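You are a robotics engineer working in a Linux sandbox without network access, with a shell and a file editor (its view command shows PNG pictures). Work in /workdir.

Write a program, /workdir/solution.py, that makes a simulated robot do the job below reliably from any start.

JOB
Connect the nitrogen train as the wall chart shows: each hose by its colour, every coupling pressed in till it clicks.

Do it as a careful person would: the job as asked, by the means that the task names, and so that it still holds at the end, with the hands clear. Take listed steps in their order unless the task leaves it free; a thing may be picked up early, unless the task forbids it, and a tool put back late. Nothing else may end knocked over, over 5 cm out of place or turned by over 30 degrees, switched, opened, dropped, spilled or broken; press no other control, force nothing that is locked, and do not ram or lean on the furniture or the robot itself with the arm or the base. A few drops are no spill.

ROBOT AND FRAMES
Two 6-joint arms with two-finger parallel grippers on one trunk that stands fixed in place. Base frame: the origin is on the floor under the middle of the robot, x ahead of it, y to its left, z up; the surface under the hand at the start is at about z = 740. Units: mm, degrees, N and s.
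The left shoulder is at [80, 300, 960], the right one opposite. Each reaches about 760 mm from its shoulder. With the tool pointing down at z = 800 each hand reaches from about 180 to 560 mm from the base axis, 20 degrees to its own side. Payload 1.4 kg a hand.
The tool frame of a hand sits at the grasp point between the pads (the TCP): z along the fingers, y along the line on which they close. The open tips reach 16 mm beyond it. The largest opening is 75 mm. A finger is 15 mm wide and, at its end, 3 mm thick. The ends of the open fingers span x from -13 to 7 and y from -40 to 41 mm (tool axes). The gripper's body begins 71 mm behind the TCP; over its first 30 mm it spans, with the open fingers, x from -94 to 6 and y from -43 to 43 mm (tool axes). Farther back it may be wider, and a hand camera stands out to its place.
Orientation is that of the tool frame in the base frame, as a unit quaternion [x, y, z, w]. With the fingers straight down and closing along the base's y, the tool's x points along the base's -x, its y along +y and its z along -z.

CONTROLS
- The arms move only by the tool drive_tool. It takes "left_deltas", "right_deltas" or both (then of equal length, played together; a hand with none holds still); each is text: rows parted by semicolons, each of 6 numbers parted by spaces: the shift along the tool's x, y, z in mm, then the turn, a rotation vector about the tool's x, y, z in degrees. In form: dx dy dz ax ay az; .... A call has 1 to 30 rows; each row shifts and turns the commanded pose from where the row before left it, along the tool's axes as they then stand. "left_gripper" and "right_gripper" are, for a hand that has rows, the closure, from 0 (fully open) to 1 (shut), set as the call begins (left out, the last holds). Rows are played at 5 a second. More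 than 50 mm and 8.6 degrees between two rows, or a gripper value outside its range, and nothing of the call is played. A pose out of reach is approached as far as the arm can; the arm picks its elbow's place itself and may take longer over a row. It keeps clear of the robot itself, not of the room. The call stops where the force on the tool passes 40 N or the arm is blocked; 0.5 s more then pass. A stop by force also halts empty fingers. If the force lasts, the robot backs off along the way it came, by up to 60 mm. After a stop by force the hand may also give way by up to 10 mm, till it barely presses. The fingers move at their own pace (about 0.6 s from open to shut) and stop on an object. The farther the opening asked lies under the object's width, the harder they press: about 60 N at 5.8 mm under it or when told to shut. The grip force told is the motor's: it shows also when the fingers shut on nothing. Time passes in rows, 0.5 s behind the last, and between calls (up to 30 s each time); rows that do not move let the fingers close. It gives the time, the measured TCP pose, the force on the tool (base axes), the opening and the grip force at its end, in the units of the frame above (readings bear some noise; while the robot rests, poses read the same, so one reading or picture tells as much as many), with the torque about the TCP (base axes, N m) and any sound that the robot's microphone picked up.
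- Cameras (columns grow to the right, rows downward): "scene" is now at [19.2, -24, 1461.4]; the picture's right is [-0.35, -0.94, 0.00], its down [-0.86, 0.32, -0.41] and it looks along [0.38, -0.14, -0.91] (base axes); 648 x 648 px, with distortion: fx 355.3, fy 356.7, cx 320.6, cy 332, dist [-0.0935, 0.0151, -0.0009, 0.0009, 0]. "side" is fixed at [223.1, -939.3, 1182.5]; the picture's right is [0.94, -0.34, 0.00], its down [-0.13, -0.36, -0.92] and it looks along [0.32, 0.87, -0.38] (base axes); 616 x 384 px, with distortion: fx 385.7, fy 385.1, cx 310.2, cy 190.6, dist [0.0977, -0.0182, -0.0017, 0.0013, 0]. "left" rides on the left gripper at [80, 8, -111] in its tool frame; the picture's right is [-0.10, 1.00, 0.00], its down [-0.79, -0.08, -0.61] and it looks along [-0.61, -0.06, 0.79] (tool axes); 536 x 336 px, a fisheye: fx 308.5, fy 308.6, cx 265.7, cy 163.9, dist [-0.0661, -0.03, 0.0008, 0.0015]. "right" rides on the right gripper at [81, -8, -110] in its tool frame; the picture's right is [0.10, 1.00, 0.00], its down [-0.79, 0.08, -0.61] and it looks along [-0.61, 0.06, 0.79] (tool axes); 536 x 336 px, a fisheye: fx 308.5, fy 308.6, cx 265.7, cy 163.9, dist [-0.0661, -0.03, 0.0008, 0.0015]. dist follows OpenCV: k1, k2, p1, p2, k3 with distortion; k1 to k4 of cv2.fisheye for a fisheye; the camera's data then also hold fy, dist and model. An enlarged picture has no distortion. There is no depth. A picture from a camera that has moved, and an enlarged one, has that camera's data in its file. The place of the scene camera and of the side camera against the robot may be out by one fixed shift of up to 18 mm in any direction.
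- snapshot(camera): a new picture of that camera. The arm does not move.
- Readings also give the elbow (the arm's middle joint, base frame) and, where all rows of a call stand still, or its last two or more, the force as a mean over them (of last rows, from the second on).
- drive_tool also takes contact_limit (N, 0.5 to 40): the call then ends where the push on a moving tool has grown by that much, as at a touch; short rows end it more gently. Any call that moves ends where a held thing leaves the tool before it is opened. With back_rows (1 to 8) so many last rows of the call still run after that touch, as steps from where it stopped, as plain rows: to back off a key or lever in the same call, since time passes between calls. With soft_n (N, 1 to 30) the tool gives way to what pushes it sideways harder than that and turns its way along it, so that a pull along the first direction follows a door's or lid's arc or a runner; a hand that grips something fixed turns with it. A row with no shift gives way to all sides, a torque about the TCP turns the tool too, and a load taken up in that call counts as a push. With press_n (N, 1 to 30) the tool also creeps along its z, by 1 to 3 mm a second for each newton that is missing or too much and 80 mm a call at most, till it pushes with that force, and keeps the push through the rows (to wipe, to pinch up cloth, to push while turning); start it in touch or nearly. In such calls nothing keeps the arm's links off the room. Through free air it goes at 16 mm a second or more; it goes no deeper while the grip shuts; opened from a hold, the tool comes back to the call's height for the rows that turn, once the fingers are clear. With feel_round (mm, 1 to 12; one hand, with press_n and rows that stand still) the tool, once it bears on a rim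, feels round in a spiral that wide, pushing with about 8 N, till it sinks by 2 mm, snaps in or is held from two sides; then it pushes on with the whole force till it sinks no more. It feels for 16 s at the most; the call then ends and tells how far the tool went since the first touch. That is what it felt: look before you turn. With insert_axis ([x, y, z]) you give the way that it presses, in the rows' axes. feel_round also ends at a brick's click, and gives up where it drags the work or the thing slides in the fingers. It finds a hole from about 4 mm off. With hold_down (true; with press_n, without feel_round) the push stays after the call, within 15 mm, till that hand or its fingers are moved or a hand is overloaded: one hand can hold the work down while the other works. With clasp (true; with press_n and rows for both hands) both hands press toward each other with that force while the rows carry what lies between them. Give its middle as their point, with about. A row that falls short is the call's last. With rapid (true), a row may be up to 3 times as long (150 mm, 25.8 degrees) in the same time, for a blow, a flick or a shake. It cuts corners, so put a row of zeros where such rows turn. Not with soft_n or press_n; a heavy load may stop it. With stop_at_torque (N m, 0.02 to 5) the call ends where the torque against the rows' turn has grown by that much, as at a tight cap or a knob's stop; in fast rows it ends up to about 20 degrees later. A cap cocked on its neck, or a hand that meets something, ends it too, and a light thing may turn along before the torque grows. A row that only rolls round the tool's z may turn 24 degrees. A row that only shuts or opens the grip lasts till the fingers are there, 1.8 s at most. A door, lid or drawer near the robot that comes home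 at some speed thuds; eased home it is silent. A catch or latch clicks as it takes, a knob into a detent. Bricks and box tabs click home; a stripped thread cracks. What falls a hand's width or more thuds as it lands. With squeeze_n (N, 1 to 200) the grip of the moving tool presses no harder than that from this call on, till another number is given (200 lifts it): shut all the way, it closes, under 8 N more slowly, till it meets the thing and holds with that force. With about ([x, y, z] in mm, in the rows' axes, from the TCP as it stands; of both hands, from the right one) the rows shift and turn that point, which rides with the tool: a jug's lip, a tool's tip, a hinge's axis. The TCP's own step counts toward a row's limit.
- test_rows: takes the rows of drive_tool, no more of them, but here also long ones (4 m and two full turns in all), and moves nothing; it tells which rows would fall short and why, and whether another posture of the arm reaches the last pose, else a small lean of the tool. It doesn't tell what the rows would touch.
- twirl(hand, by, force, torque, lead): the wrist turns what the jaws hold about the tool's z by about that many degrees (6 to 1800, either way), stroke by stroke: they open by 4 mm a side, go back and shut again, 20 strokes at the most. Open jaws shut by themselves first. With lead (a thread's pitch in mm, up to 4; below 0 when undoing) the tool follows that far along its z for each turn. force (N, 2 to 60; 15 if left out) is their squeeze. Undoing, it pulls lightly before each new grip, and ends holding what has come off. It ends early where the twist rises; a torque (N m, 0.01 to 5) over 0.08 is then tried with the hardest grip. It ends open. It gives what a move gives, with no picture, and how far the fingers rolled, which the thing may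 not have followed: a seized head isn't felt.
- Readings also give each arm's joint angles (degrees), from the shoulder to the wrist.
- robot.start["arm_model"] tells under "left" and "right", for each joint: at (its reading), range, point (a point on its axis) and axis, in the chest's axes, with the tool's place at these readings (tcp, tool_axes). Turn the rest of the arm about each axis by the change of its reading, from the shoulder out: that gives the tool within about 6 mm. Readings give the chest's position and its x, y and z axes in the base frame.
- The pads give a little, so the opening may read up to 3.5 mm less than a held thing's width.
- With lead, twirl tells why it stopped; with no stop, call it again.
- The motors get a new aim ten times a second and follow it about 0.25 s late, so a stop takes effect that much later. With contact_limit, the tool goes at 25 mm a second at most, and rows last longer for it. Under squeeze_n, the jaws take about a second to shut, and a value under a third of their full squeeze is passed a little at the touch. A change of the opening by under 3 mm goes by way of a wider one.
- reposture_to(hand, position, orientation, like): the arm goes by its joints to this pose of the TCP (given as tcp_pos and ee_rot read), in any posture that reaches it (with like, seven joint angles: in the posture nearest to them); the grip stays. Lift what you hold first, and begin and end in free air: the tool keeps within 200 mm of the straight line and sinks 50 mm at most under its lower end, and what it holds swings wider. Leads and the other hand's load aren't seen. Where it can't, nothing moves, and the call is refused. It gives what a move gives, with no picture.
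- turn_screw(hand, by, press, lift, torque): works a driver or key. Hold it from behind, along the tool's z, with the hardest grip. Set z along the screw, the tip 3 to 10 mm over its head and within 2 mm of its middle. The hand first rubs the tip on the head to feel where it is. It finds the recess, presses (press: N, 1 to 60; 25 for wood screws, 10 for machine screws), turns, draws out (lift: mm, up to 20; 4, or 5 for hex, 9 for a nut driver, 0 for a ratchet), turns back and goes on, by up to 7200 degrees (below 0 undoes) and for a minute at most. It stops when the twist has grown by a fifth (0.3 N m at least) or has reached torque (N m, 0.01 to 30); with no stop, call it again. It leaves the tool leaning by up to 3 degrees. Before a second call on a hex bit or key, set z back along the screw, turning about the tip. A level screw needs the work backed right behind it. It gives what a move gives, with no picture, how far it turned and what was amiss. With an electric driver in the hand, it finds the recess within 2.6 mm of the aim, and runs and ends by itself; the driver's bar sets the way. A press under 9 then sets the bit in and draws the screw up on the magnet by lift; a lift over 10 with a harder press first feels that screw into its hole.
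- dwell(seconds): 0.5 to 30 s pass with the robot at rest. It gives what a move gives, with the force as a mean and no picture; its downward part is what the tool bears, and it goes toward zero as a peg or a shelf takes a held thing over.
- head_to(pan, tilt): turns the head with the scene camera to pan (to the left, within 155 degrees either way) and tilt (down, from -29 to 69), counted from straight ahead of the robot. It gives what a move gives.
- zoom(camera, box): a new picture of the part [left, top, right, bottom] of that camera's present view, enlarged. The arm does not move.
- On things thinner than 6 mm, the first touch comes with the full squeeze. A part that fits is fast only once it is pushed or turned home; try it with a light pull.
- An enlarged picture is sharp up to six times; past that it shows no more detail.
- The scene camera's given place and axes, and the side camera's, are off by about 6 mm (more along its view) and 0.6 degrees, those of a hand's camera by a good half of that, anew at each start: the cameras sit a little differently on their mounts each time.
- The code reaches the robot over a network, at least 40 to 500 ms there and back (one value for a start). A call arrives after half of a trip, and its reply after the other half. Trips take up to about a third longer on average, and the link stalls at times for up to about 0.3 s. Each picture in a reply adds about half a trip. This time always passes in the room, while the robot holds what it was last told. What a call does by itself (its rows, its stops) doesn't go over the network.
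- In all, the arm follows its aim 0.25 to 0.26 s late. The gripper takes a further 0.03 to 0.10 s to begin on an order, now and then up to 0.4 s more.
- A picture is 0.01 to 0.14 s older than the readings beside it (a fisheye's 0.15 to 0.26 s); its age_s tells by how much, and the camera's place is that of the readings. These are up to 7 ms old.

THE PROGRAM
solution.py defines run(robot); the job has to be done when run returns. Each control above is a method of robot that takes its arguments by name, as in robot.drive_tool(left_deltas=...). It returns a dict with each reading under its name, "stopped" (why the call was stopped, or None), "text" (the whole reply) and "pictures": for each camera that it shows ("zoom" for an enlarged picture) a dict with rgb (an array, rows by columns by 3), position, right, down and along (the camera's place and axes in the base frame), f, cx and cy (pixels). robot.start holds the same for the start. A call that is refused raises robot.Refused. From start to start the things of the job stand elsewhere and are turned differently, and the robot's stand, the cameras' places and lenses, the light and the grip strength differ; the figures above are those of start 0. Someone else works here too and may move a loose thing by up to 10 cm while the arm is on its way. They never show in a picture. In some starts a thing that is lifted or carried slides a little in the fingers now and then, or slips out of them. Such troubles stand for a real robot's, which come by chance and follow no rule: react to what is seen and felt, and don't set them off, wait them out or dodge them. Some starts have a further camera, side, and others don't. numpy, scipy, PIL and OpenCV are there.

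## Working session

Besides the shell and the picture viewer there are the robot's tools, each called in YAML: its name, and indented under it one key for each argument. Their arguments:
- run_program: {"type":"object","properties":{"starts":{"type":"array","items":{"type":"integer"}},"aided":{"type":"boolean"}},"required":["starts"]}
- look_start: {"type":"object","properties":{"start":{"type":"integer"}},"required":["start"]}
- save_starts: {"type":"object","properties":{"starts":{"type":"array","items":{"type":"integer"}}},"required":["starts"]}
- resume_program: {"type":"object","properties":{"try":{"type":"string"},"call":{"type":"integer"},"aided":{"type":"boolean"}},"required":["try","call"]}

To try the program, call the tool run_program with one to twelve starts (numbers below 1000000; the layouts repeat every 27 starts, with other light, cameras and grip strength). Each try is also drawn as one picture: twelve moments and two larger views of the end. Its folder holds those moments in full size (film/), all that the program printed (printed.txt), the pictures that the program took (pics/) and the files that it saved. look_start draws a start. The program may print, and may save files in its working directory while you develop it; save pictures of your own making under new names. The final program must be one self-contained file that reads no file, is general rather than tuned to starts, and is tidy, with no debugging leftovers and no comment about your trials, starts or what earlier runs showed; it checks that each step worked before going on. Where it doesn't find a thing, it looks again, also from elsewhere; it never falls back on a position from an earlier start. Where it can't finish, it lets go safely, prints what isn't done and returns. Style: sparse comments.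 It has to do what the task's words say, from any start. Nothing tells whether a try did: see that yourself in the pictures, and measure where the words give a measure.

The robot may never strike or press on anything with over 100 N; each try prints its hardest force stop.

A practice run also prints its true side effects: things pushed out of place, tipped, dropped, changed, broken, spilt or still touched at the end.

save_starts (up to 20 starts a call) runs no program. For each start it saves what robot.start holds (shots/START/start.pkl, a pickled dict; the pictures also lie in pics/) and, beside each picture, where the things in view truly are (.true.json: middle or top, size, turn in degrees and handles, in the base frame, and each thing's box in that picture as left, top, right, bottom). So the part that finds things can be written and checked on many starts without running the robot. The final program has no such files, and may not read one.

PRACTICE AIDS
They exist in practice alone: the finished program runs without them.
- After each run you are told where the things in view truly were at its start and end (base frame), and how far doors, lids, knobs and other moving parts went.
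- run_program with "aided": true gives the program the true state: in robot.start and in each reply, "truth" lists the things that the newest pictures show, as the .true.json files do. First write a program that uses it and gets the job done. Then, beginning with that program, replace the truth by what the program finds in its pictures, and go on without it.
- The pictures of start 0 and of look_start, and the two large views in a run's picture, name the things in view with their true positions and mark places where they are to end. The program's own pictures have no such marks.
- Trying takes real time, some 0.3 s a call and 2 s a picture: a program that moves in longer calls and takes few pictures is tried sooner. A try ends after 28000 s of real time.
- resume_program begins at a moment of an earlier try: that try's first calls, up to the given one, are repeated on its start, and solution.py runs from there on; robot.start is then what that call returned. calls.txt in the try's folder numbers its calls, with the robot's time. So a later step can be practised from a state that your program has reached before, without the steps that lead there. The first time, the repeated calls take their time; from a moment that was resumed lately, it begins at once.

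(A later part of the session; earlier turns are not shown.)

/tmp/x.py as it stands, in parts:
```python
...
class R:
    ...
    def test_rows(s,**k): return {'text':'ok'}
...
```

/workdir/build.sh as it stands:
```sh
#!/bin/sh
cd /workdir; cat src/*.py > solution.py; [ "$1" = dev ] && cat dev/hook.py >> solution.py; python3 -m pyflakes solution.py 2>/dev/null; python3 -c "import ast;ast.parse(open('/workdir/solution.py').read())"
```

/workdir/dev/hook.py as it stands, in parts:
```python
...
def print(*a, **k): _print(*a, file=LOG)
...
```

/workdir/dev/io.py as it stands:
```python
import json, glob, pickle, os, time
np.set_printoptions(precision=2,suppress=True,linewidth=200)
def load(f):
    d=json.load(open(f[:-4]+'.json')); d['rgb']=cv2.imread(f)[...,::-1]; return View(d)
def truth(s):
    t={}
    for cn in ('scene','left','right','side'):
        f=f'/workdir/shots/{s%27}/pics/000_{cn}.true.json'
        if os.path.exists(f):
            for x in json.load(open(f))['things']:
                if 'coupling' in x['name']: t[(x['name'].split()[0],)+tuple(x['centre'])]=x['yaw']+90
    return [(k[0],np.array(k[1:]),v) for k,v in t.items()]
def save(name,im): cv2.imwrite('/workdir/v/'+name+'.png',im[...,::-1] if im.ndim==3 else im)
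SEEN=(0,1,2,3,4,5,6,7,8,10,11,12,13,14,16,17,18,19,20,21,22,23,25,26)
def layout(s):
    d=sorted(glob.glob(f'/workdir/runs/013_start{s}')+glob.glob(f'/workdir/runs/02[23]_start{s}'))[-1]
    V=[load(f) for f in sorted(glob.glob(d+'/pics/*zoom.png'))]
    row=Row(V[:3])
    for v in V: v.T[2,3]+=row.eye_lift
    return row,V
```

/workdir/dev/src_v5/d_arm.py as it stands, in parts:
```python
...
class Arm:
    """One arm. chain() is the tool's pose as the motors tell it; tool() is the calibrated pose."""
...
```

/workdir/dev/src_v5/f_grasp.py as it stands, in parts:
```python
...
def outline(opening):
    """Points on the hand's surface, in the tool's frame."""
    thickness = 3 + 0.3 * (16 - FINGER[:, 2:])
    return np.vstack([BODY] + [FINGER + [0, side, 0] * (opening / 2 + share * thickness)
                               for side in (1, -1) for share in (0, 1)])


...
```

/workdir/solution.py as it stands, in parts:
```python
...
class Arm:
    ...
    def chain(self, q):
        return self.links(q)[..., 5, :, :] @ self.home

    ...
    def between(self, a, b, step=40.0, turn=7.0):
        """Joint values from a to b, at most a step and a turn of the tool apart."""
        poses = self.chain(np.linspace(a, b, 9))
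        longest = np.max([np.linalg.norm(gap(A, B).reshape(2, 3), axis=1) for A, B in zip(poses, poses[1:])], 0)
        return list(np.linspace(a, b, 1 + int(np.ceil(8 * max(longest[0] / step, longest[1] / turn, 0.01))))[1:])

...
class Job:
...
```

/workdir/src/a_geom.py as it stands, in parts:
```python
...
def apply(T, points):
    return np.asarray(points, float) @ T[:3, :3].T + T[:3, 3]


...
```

View /workdir/runs/043_start1005/film.png

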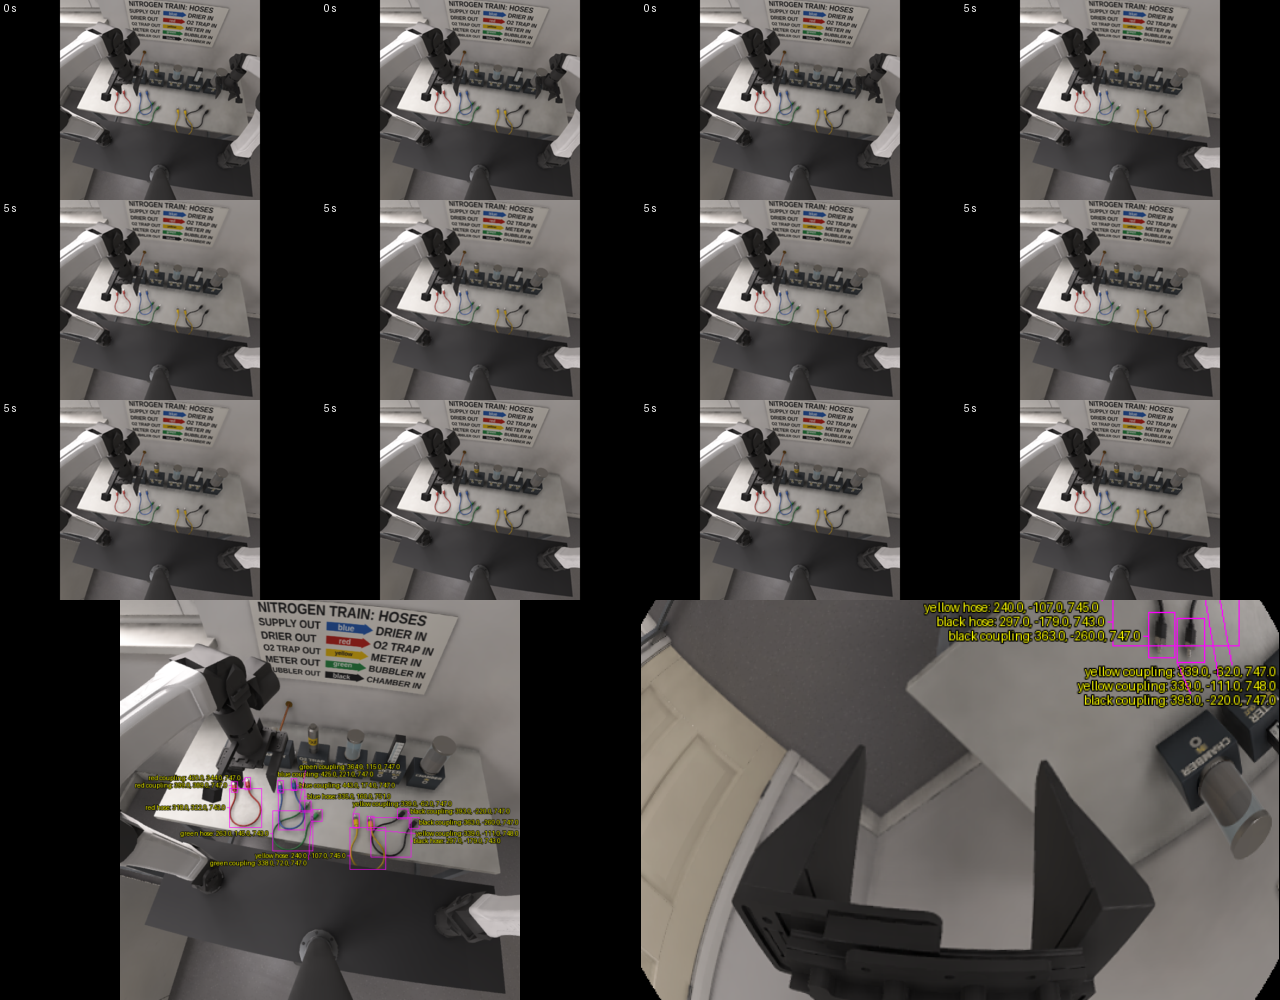

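```bash
cd /workdir; cp solution.py dev/solution_043.py; cat >> solution.py <<'E'

def run(robot):
    job = Job(robot); h = job.hands[0]
    path = h.between(h.aim, h.rest, 38, 6.5)
    print(h.rows(path, h.aim))
    print(robot.test_rows(left_deltas=h.rows(path, h.aim))['text'])
    r = robot.drive_tool(left_deltas=h.rows(path, h.aim)); print(r['text'][:1500])
    for rows in ('0 0 -20 0 0 0', '-20 0 0 0 0 0', '0 20 0 0 0 0', '0 0 0 0 0 5'):
        print(rows, robot.test_rows(left_deltas=rows)['text'][:400])
    T = h.chain(h.rest)
    try: print(robot.reposture_to(hand='left', position=T[:3, 3].tolist(), orientation=Rotation.from_matrix(T[:3, :3]).as_quat().tolist())['text'][:700])
    except robot.Refused as e: print('refused', e)
E
```

```text
(no output)
```

run_program:
  starts: [1005]
  aided: true

```text
start 1005: the program ran to its end; ended at 4 s after 7 calls; force stops 0; side effects: none; picture: runs/045_start1005/film.png
truly, at the start (base frame, mm): blue hose middle [335.0, 160.0, 751.0]; blue coupling middle [425.0, 221.0, 747.0], turned -69.0 degrees; blue coupling middle [443.0, 174.0, 747.0], turned -69.0 degrees; red hose middle [318.0, 322.0, 743.0]; red coupling middle [399.0, 389.0, 747.0], turned -64.0 degrees; red coupling middle [420.0, 344.0, 747.0], turned -64.0 degrees; yellow hose middle [240.0, -107.0, 745.0]; yellow coupling middle [339.0, -62.0, 747.0], turned -77.0 degrees; yellow coupling middle [339.0, -111.0, 748.0], turned -78.0 degrees; green hose middle [263.0, 145.0, 743.0]; green coupling middle [364.0, 115.0, 747.0], turned -121.0 degrees; green coupling middle [338.0, 72.0, 747.0], turned -121.0 degrees; black hose middle [297.0, -179.0, 743.0]; black coupling middle [393.0, -220.0, 747.0], turned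 -127.0 degrees; black coupling middle [363.0, -260.0, 747.0], turned -127.0 degrees
truly, at the end (base frame, mm): blue hose middle [335.0, 160.0, 751.0]; blue coupling middle [425.0, 221.0, 747.0], turned -69.0 degrees; blue coupling middle [443.0, 174.0, 747.0], turned -69.0 degrees; red hose middle [318.0, 322.0, 743.0]; red coupling middle [399.0, 389.0, 747.0], turned -64.0 degrees; red coupling middle [420.0, 344.0, 747.0], turned -64.0 degrees; yellow hose middle [240.0, -107.0, 745.0]; yellow coupling middle [339.0, -62.0, 747.0], turned -77.0 degrees; yellow coupling middle [339.0, -111.0, 748.0], turned -78.0 degrees; green hose middle [263.0, 145.0, 743.0]; green coupling middle [364.0, 115.0, 747.0], turned -121.0 degrees; green coupling middle [338.0, 72.0, 747.0], turned -121.0 degrees; black hose middle [297.0, -179.0, 743.0]; black coupling middle [393.0, -220.0, 747.0], turned -127.0 degrees; black coupling middle [363.0, -260.0, 747.0], turned -127.0 degrees
9
left_gripper_force: 0.0
left_joint angles: [21.8, 1.0, 0.0, 91.5, 89.1, 89.7, 21.5]
left_elbow: [83.0, 290.9, 1224.0]
left hand out of reach, approached as far as the arm can: row 1 (row 1: joint 4 at its end (1 is at the shoulder); short by 37.0 mm and 6.0 degrees)
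right_tcp_pos: [399.7, -304.1, 884.5]
right_ee_rot: [-0.001, 1.0, -0.005, 0.007]
right_force: [1.2, -0.3, -0.1]
right_wrist_torque: [0.02, 0.02, 0.04]
right_gripper_width: 74.9
right_gripper_force: 0.0
right_joint angles: [-0.4, 26.6, 0.0, 93.4, 59.2, 90.6, -0.5]
right_elbow: [197.9, -301.1, 1196.1]
left joints allow a turn about the tool's z of: [0.0, 0.0]
chest position: [0.1, 0.1, 960.0]
chest axes: [[1.0, 0.0, 0.0], [0.0, 1.0, 0.0], [0.0, 0.0, 1.0]]
head pan, tilt: [9.8, 62.8]
0 0 -20 0 0 0 left hand would fall short: row 1 (row 1: joint 4 at its end (1 is at the shoulder); short by 20.0 mm and 0.0 degrees; no clear posture reaches the last pose from here; it does with the tool turned by [0.0, -15.0, 0.0] degrees about the base axes)
-20 0 0 0 0 0 left hand would fall short: row 1 (row 1: joint 4 at its end (1 is at the shoulder); short by 20.0 mm and 0.0 degrees; no clear posture reaches the last pose from here; it does with the tool turned by [-15.0, 0.0, 0.0] degrees about the base axes)
0 20 0 0 0 0 left hand would fall short: row 1 (row 1: joint 4 at its end (1 is at the shoulder); short by 20.0 mm and 0.0 degrees; no clear posture reaches the last pose from here; it does with the tool turned by [-15.0, 0.0, 0.0] degrees about the base axes)
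0 0 0 0 0 5 left hand would fall short: row 1 (row 1: joint 4 at its end (1 is at the shoulder); short by 0.0 mm and 5.0 degrees; no clear posture reaches the last pose from here; it does with the tool turned by [-15.0, 1.0, 0.0] degrees about the base axes)
time: 3.5
left_tcp_pos: [214.6, 461.2, 1018.1]
left_ee_rot: [-0.403, 0.914, 0.019, 0.036]
left_force: [0.1, -1.3, -1.4]
left_wrist_torque: [-0.03, 0.01, 0.03]
left_gripper_width: 74.9
left_gripper_force: 0.2
left_joint angles: [-46.2, -4.7, 0.0, 99.7, 80.3, 90.4, 1.4]
left_elbow: [58.9, 298.9, 1222.9]
right_tcp_pos: [399.7, -304.1, 884.5]
right_ee_rot: [-0.001, 1.0, -0.005, 0.007]
right_force: [0.3, 0.0, -0.2]
right_wrist_torque: [-0.04, -0.01, -0.01]
right_gripper_width: 74.9
right_gripper_force: 0.0
right_joint angles: [-0.4, 26.6, 0.0, 93.4, 59.2, 90.6, -0.5]
right_elbow: [197.9, -301.1, 1196.1]
chest position: [0.1, 0.1, 960.0]
chest axes: [[1.0, 0.0001, 0.0], [-0.0001, 1.0, 0.0], [0.0,
```

```bash
cd /workdir; ./build.sh
```

```text
(no output)
```

save_starts:
  starts: [500,501,502,503,504,505,506,507,508,509,510,511,512,513,514,515,516,517,518,519]

```text
shots/500: start.pkl, pics/000_scene.true.json, pics/000_right.true.json, pics/000_left.true.json, pics/000_side.true.json
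shots/501: start.pkl, pics/000_scene.true.json, pics/000_right.true.json, pics/000_left.true.json, pics/000_side.true.json
shots/502: start.pkl, pics/000_scene.true.json, pics/000_right.true.json, pics/000_left.true.json, pics/000_side.true.json
shots/503: start.pkl, pics/000_scene.true.json, pics/000_right.true.json, pics/000_left.true.json, pics/000_side.true.json
shots/504: start.pkl, pics/000_scene.true.json, pics/000_right.true.json, pics/000_left.true.json, pics/000_side.true.json
shots/505: start.pkl, pics/000_scene.true.json, pics/000_right.true.json, pics/000_left.true.json, pics/000_side.true.json
shots/506: start.pkl, pics/000_scene.true.json, pics/000_right.true.json, pics/000_left.true.json, pics/000_side.true.json
shots/507: start.pkl, pics/000_scene.true.json, pics/000_right.true.json, pics/000_left.true.json, pics/000_side.true.json
shots/508: start.pkl, pics/000_scene.true.json, pics/000_right.true.json, pics/000_left.true.json, pics/000_side.true.json
shots/509: start.pkl, pics/000_scene.true.json, pics/000_right.true.json, pics/000_left.true.json, pics/000_side.true.json
shots/510: start.pkl, pics/000_scene.true.json, pics/000_right.true.json, pics/000_left.true.json, pics/000_side.true.json
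shots/511: start.pkl, pics/000_scene.true.json, pics/000_right.true.json, pics/000_left.true.json, pics/000_side.true.json
shots/512: start.pkl, pics/000_scene.true.json, pics/000_right.true.json, pics/000_left.true.json, pics/000_side.true.json
shots/513: start.pkl, pics/000_scene.true.json, pics/000_right.true.json, pics/000_left.true.json, pics/000_side.true.json
shots/514: start.pkl, pics/000_scene.true.json, pics/000_right.true.json, pics/000_left.true.json, pics/000_side.true.json
shots/515: start.pkl, pics/000_scene.true.json, pics/000_right.true.json, pics/000_left.true.json, pics/000_side.true.json
shots/516: start.pkl, pics/000_scene.true.json, pics/000_right.true.json, pics/000_left.true.json, pics/000_side.true.json
shots/517: start.pkl, pics/000_scene.true.json, pics/000_right.true.json, pics/000_left.true.json, pics/000_side.true.json
shots/518: start.pkl, pics/000_scene.true.json, pics/000_right.true.json, pics/000_left.true.json, pics/000_side.true.json
shots/519: start.pkl, pics/000_scene.true.json, pics/000_right.true.json, pics/000_left.true.json, pics/000_side.true.json
```

save_starts:
  starts: [520,521,522,523,524,525,526,527,528,529,530,531,532,533,534,535,536,537,538,539]

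```text
shots/520: start.pkl, pics/000_scene.true.json, pics/000_right.true.json, pics/000_left.true.json, pics/000_side.true.json
shots/521: start.pkl, pics/000_scene.true.json, pics/000_right.true.json, pics/000_left.true.json, pics/000_side.true.json
shots/522: start.pkl, pics/000_scene.true.json, pics/000_right.true.json, pics/000_left.true.json, pics/000_side.true.json
shots/523: start.pkl, pics/000_scene.true.json, pics/000_right.true.json, pics/000_left.true.json, pics/000_side.true.json
shots/524: start.pkl, pics/000_scene.true.json, pics/000_right.true.json, pics/000_left.true.json, pics/000_side.true.json
shots/525: start.pkl, pics/000_scene.true.json, pics/000_right.true.json, pics/000_left.true.json, pics/000_side.true.json
shots/526: start.pkl, pics/000_scene.true.json, pics/000_right.true.json, pics/000_left.true.json, pics/000_side.true.json
shots/527: start.pkl, pics/000_scene.true.json, pics/000_right.true.json, pics/000_left.true.json, pics/000_side.true.json
shots/528: start.pkl, pics/000_scene.true.json, pics/000_right.true.json, pics/000_left.true.json, pics/000_side.true.json
shots/529: start.pkl, pics/000_scene.true.json, pics/000_right.true.json, pics/000_left.true.json, pics/000_side.true.json
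shots/530: start.pkl, pics/000_scene.true.json, pics/000_right.true.json, pics/000_left.true.json, pics/000_side.true.json
shots/531: start.pkl, pics/000_scene.true.json, pics/000_right.true.json, pics/000_left.true.json, pics/000_side.true.json
shots/532: start.pkl, pics/000_scene.true.json, pics/000_right.true.json, pics/000_left.true.json, pics/000_side.true.json
shots/533: start.pkl, pics/000_scene.true.json, pics/000_right.true.json, pics/000_left.true.json, pics/000_side.true.json
shots/534: start.pkl, pics/000_scene.true.json, pics/000_right.true.json, pics/000_left.true.json, pics/000_side.true.json
shots/535: start.pkl, pics/000_scene.true.json, pics/000_right.true.json, pics/000_left.true.json, pics/000_side.true.json
shots/536: start.pkl, pics/000_scene.true.json, pics/000_right.true.json, pics/000_left.true.json, pics/000_side.true.json
shots/537: start.pkl, pics/000_scene.true.json, pics/000_right.true.json, pics/000_left.true.json, pics/000_side.true.json
shots/538: start.pkl, pics/000_scene.true.json, pics/000_right.true.json, pics/000_left.true.json, pics/000_side.true.json
shots/539: start.pkl, pics/000_scene.true.json, pics/000_right.true.json, pics/000_left.true.json, pics/000_side.true.json
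```

```bash
cd /workdir; cat > dev/t41.py <<'E'
import glob, sys, os, pickle
os.chdir('/tmp')
for f in sorted(glob.glob('/workdir/src/*.py'))+['/workdir/dev/io.py']: exec(open(f).read())
R=[];Q=[]
for d in glob.glob('/workdir/shots/*'):
    s=int(os.path.basename(d)); st=pickle.load(open(d+'/start.pkl','rb'))
    for side in ('left','right'):
        a=Arm(type('L',(),dict(now=st)),side); Q.append(np.r_[a.aim,st[side+'_tcp_pos'][0],abs(st[side+'_tcp_pos'][1]),st[side+'_tcp_pos'][2],st[side+'_gripper_width']])
        P=np.array([apply(a.chain(q),outline(75)) for q in np.linspace(a.aim,a.rest,20)])
        low=np.where(P[...,2]<960,P[...,0],0).max(1)
        R.append((round(low.max()),round(low[0]),round(P[...,2].min()),s,side))
print(np.min(Q,0),np.max(Q,0),len(Q)); print(sorted(R)[::-1][:8]); print(sorted(q[3].round(1) for q in Q)[-12:])
print([(s,side) for (_,_,_,s,side),q in zip(R,Q) if q[3]>87.6])
E
python3 dev/t41.py
```

```text
[-43.72  -3.64  86.12  52.82  89.08 -43.38 219.1  113.1  883.4   74.9 ] [  38.55   26.74  118.65   89.22   91.37   38.44  401.1   497.8  1037.5    75.2 ] 336
[(494, 494, 869, 196, 'left'), (494, 494, 869, 169, 'left'), (494, 494, 869, 20, 'left'), (494, 494, 868, 167, 'left'), (494, 494, 868, 101, 'left'), (493, 493, 870, 164, 'left'), (493, 493, 870, 161, 'left'), (493, 493, 870, 134, 'left')]
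[np.float64(87.9), np.float64(88.0), np.float64(88.5), np.float64(88.6), np.float64(88.7), np.float64(88.7), np.float64(89.0), np.float64(89.0), np.float64(89.1), np.float64(89.1), np.float64(89.2), np.float64(89.2)]
[(519, 'left'), (132, 'right'), (537, 'right'), (510, 'right'), (1005, 'left'), (6, 'left'), (195, 'left'), (168, 'left'), (535, 'left'), (141, 'left'), (508, 'left'), (107, 'right'), (186, 'right'), (114, 'left')]
```

```bash
cd /workdir && wc -l src/*.py && cat src/d_arm.py
```

```text
  143 src/a_geom.py
   88 src/b_row.py
  172 src/c_bench.py
   59 src/c_chart.py
  156 src/c_hose.py
  261 src/d_arm.py
  109 src/e_hand.py
  167 src/f_grasp.py
  258 src/g_plan.py
   79 src/g_plug.py
  272 src/h_job.py
 1764 total


STIFFNESS = np.array([80.0, 80, 80, 10, 10, 10])
FRICTION = np.array([0.28, 0.7, 0.55, 0.55, 0.42, 0.42])
JOINTS, MOST_LOAD = [0, 1, 3, 4, 5, 6], 4.5
SPREAD = np.r_[[3.0] * 6, 20, 20, 8, 5, 5, 6, 3, 3, 6, 0.4, 0.4, 0.4]


def attitude(yaw, tilt):
    """Fingers pointing down, swung forward by tilt towards the heading yaw."""
    return rot([0, 0, yaw]) @ rot([0, 180 - tilt, 0])


class Link:
    """Calls the robot and keeps its newest readings and the sounds it heard."""

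    def __init__(self, robot):
        self.robot, self.now, self.sounds = robot, robot.start, []

    def __call__(self, name, **arguments):
        try:
            reply = getattr(self.robot, name)(**arguments)
        except self.robot.Refused as refusal:
            raise Trouble(f"{name} was refused: {refusal}") from refusal
        if "left_tcp_pos" in reply:
            self.now = reply
        if reply.get("heard"):
            self.sounds.append(str(reply["heard"]))
        return reply

    def heard(self, *words):
        return any(word in sound for sound in self.sounds for word in words)

    def snapshot(self, camera):
        return View(self("snapshot", camera=camera)["pictures"][camera])

    def zoom(self, camera, whole, middle, half):
        half = int(min(half, whole.w / 2, whole.h / 2))
        u, v = (int(np.clip(m, half, size - half)) for m, size in zip(middle, (whole.w, whole.h)))
        return View(self("zoom", camera=camera, box=[u - half, v - half, u + half, v + half])["pictures"]["zoom"])


class Arm:
    """One arm. chain() is the tool's pose as the motors tell it; tool() is the calibrated pose."""

    def __init__(self, link, side):
        self.link, self.side, self.sign = link, side, 1 if side == "left" else -1
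        start = link.now
        model = start["arm_model"][side]
        chest = pose(np.array(start["chest axes"]).T, start["chest position"])
        self.zero, self.range = np.array(model["at"])[JOINTS], np.array(model["range"])[JOINTS]
        self.axes = unit(np.array(model["axis"])[JOINTS] @ chest[:3, :3].T)
        self.points = apply(chest, np.array(model["point"])[JOINTS])
        self.twists = np.zeros((6, 4, 4))
        for S, axis, point in zip(self.twists, self.axes, self.points):
            S[:3, :3], S[:3, 3] = np.cross(np.eye(3), axis), np.cross(point, axis)
        self.home = chest @ pose(Rotation.from_matrix(np.array(model["tool_axes"]).T).as_matrix(), model["tcp"])
        self.whole = View(start["pictures"][side])
        self.given_mount = inv(self.home) @ self.whole.T
        self.errors, self.local = np.zeros(len(SPREAD)), np.zeros(6)
        self.rest = np.array([-47.0, -5, 100, 80, 90, 0])
        self.resync()

    def reading(self, name):
        return self.link.now[f"{self.side}_{name}"]

    def read_pose(self):
        return pose(Rotation.from_quat(self.reading("ee_rot")).as_matrix(), self.reading("tcp_pos"))

    def joints(self):
        return self.invert(self.read_pose(), np.array(self.reading("joint angles"))[JOINTS])[0]

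    def resync(self):
        self.aim, self.load, self.pull, self.adrift = self.joints(), np.zeros(6), 0.0, True

    def anchor(self):
        """Makes the commanded pose known exactly. The hand has to be in free air."""
        if self.adrift:
            self.resync()
            T = self.chain(self.aim)
            self.link("reposture_to", hand=self.side, position=T[:3, 3].tolist(),
                      orientation=Rotation.from_matrix(T[:3, :3]).as_quat().tolist(), like=self.reading("joint angles"))
            self.adrift = False

    def links(self, q):
        angles = np.radians(q - self.zero)[..., None, None]
        turns = np.eye(4) + np.sin(angles) * self.twists + (1 - np.cos(angles)) * (self.twists @ self.twists)
        for i in range(1, 6):
            turns[..., i, :, :] = turns[..., i - 1, :, :] @ turns[..., i, :, :]
        return turns

    def chain(self, q):
        return self.links(q)[..., 5, :, :] @ self.home

    def jacobian(self, q):
        """Millimetres and degrees of the tool for each degree of a joint."""
        links = self.links(q)
        axes = np.einsum("ijk,ik->ij", links[:, :3, :3], self.axes)
        points = np.einsum("ijk,ik->ij", links[:, :3, :3], self.points) + links[:, :3, 3]
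        return np.vstack([np.radians(np.cross(axes, (links[5] @ self.home)[:3, 3] - points)).T, axes.T])

    def invert(self, T, q):
        for _ in range(25):
            miss = gap(self.chain(q), T)
            if np.abs(miss).max() < 0.005:
                return q, True
            J = self.jacobian(q)
            step = np.linalg.solve(J.T @ J + 1e-3 * np.eye(6), J.T @ miss)
            q = q + step / max(1, np.abs(step).max() / 20)
        return q, False

    def modelled(self, q, errors):
        T = self.chain(q + errors[:6]) @ pose(np.eye(3), errors[9:12])
        T[..., :3, 3] += errors[6:9]
        return T

    def mount(self, errors=None):
        errors = self.errors if errors is None else errors
        return self.given_mount @ pose(rot(errors[15:18]), errors[12:15])

    def tool(self, q=None):
        return nudged(self.modelled(self.joints() if q is None else q, self.errors), self.local)

    def solve(self, T, near=None, margin=2.0):
        """The joint readings that put the tool at T, or None."""
        T = nudged(T, -self.local - np.r_[self.errors[6:9], 0, 0, 0]) @ pose(np.eye(3), -self.errors[9:12])
        if near is None:
            x, y = T[:2, 3] - self.points[0, :2]
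            near = np.array([-self.sign * np.degrees(np.arctan2(y, x)), 15, 125, 30, 90, 0])
        q, found = self.invert(T, near)
        q = q - self.errors[:6]
        return q if found and np.all((q > self.range[:, 0] + margin) & (q < self.range[:, 1] - margin)) else None

    def rows(self, path, start):
        poses = self.chain(np.array([start, *path]))
        steps = [inv(a) @ b for a, b in zip(poses, poses[1:])]
        return "; ".join(" ".join(f"{x:.3f}" for x in [*T[:3, 3], *rotvec(T[:3, :3])]) for T in steps)

    def between(self, a, b, step=40.0, turn=7.0):
        """Joint values from a to b, at most a step and a turn of the tool apart."""
        poses = self.chain(np.linspace(a, b, 9))
        longest = np.max([np.linalg.norm(gap(A, B).reshape(2, 3), axis=1) for A, B in zip(poses, poses[1:])], 0)
        return list(np.linspace(a, b, 1 + int(np.ceil(8 * max(longest[0] / step, longest[1] / turn, 0.01))))[1:])

    def play(self, waypoints, step=40.0, **options):
        """Commands the joints through the waypoints."""
        path = []
        for q in waypoints:
            q = np.clip(q, self.range[:, 0] + 0.3, self.range[:, 1] - 0.3)
            path += self.between(path[-1] if path else self.aim, q, step)
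        for i in range(0, len(path), 30):
            reply = self.link("drive_tool", **{f"{self.side}_deltas": self.rows(path[i:i + 30], self.aim)}, **options)
            self.aim = path[i:i + 30][-1]
            if reply["stopped"] or "out of reach" in reply["text"]:
                self.resync()
                raise Trouble(f"the {self.side} arm: {reply['stopped'] or 'out of reach'}")

    def bending(self, q):
        """The degrees by which each joint yields to a newton along each axis."""
        return np.degrees(np.degrees(self.jacobian(q)[:3].T) / 1000 / STIFFNESS[:, None])

    def weigh(self):
        """Updates how far a load, such as a hose's pull, bends the joints beyond their friction, and its force."""
        q = self.joints()
        lag = self.aim - q
        self.load = np.clip(self.load, lag - FRICTION, lag + FRICTION)
        self.pull = np.linalg.norm(np.linalg.lstsq(np.vstack([self.bending(q), 0.15 * np.eye(3)]),
                                                   np.r_[self.load, 0, 0, 0], rcond=None)[0])
        self.load *= min(1, MOST_LOAD / max(self.pull, 1e-6))

    def follow(self, path, step=40.0, **options):
        """Plays a path of joint values, leading each joint by its load and friction."""
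        path = np.array([self.joints(), *path])
        lead = np.zeros(6)
        aims = []
        for a, b in zip(path, path[1:]):
            lead = np.clip(lead + 5 * (b - a) * FRICTION, -FRICTION, FRICTION)
            aims.append(b + lead + self.load)
        self.play(aims, step, **options)
        self.weigh()

    def straight(self, poses, step):
        """Joint values along straight lines from the tool's pose through the poses."""
        path, T = [self.joints()], self.tool()
        for goal in poses:
            d = gap(T, goal)
            count = int(np.ceil(max(np.linalg.norm(d[:3]) / step, np.linalg.norm(d[3:]) / 6, 0.1)))
            for share in np.linspace(0, 1, count + 1)[1:]:
                path.append(self.solve(nudged(T, d * share), path[-1], margin=0.0))
                if path[-1] is None:
                    raise Trouble(f"the {self.side} arm can't follow its way")
            T = goal
        return path[1:]

    def move(self, *poses, step=25.0, **options):
        self.follow(self.straight(poses, step), 45.0, **options)

    def creep(self, T, gain):
        """A short move that learns the lag of each joint that slides, for the next move in the same direction."""
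        start, load, path = self.joints(), self.load, self.straight([T], 2.5)
        self.follow(path, 45.0)
        q, way = self.joints(), path[-1] - start
        slid = (np.abs(way) > 0.25) & ((q - start) * np.sign(way) > 0.1)
        self.load = np.where(slid, load + gain * (path[-1] - q), self.load)

    def haul(self, poses, limit):
        """Moves through the poses stretch by stretch, and goes back if the load pulls harder than the limit."""
        path = [self.joints(), *self.straight(poses, 17)]
        for i in range(1, len(path), 5):
            self.follow(path[i:i + 5], 45.0)
            if self.pull > limit:
                self.load = np.zeros(6)
                self.play(path[i::-1], 25.0)
                raise Trouble("the hose is caught")

    def settle(self, T, tolerance, point=(0, 0, 0), tries=8):
        """Works a point of the tool to its place in T, though the joints stick and slip. Returns the miss."""
        goal, extra = apply(T, point), np.zeros(6)
        for _ in range(tries):
            q = self.joints()
            here = self.tool(q)
            miss = goal - apply(here, point)
            if np.all(np.abs(miss) <= tolerance) or self.pull > 8:
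                break
            J = self.jacobian(q)
            J[:3] += np.radians(np.cross(J[3:].T, here[:3, :3] @ point)).T
            weights = 1 / np.r_[tolerance, 1.5, 1.5, 1.5]
            want = np.r_[miss, gap(here, T)[3:]] * weights
            step = min((self.fewest(J * weights[:, None], want, list(free)) for n in (1, 2, 3)
                        for free in combinations(range(6), n)), key=lambda option: option[0])[1]
            self.play([q + self.load + step + np.sign(step) * (0.8 * FRICTION + extra)])
            self.weigh()
            extra = np.where((step != 0) & ((self.joints() - q) * np.sign(step) < 0.1), extra + 0.1, 0)
        return apply(self.tool(), point) - goal

    @staticmethod
    def fewest(J, want, free):
        """The expected miss and the step when only some joints move, each with its own scatter."""
        step = np.zeros(6)
        step[free] = np.linalg.lstsq(J[:, free], want, rcond=None)[0]
        return np.sum((J @ step - want) ** 2) + np.sum((0.2 * J[:, free]) ** 2), step

    def press(self, *stages):
        """Goes through stages (pose, force): the joints are led by as much as the force will bend them."""
        aims = []
        for T, force in stages:
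            q = self.solve(T, self.joints(), margin=0.0)
            if q is None:
                raise Trouble(f"the {self.side} arm can't reach there")
            aims.append(q + self.load + self.bending(q) @ force)
        self.play(aims, 24.0)

    def aim_here(self):
        """Stops leading the joints, so that the hand stays put when it lets go of its load."""
        if np.abs(self.aim - self.joints()).max() > 1:
            self.play([self.joints()])
        self.load = np.zeros(6)

    def grip(self, opening, **options):
        self.play([self.aim] * 3, **{f"{self.side}_gripper": 1 - opening / 75}, **options)
        return self.reading("gripper_width")
```

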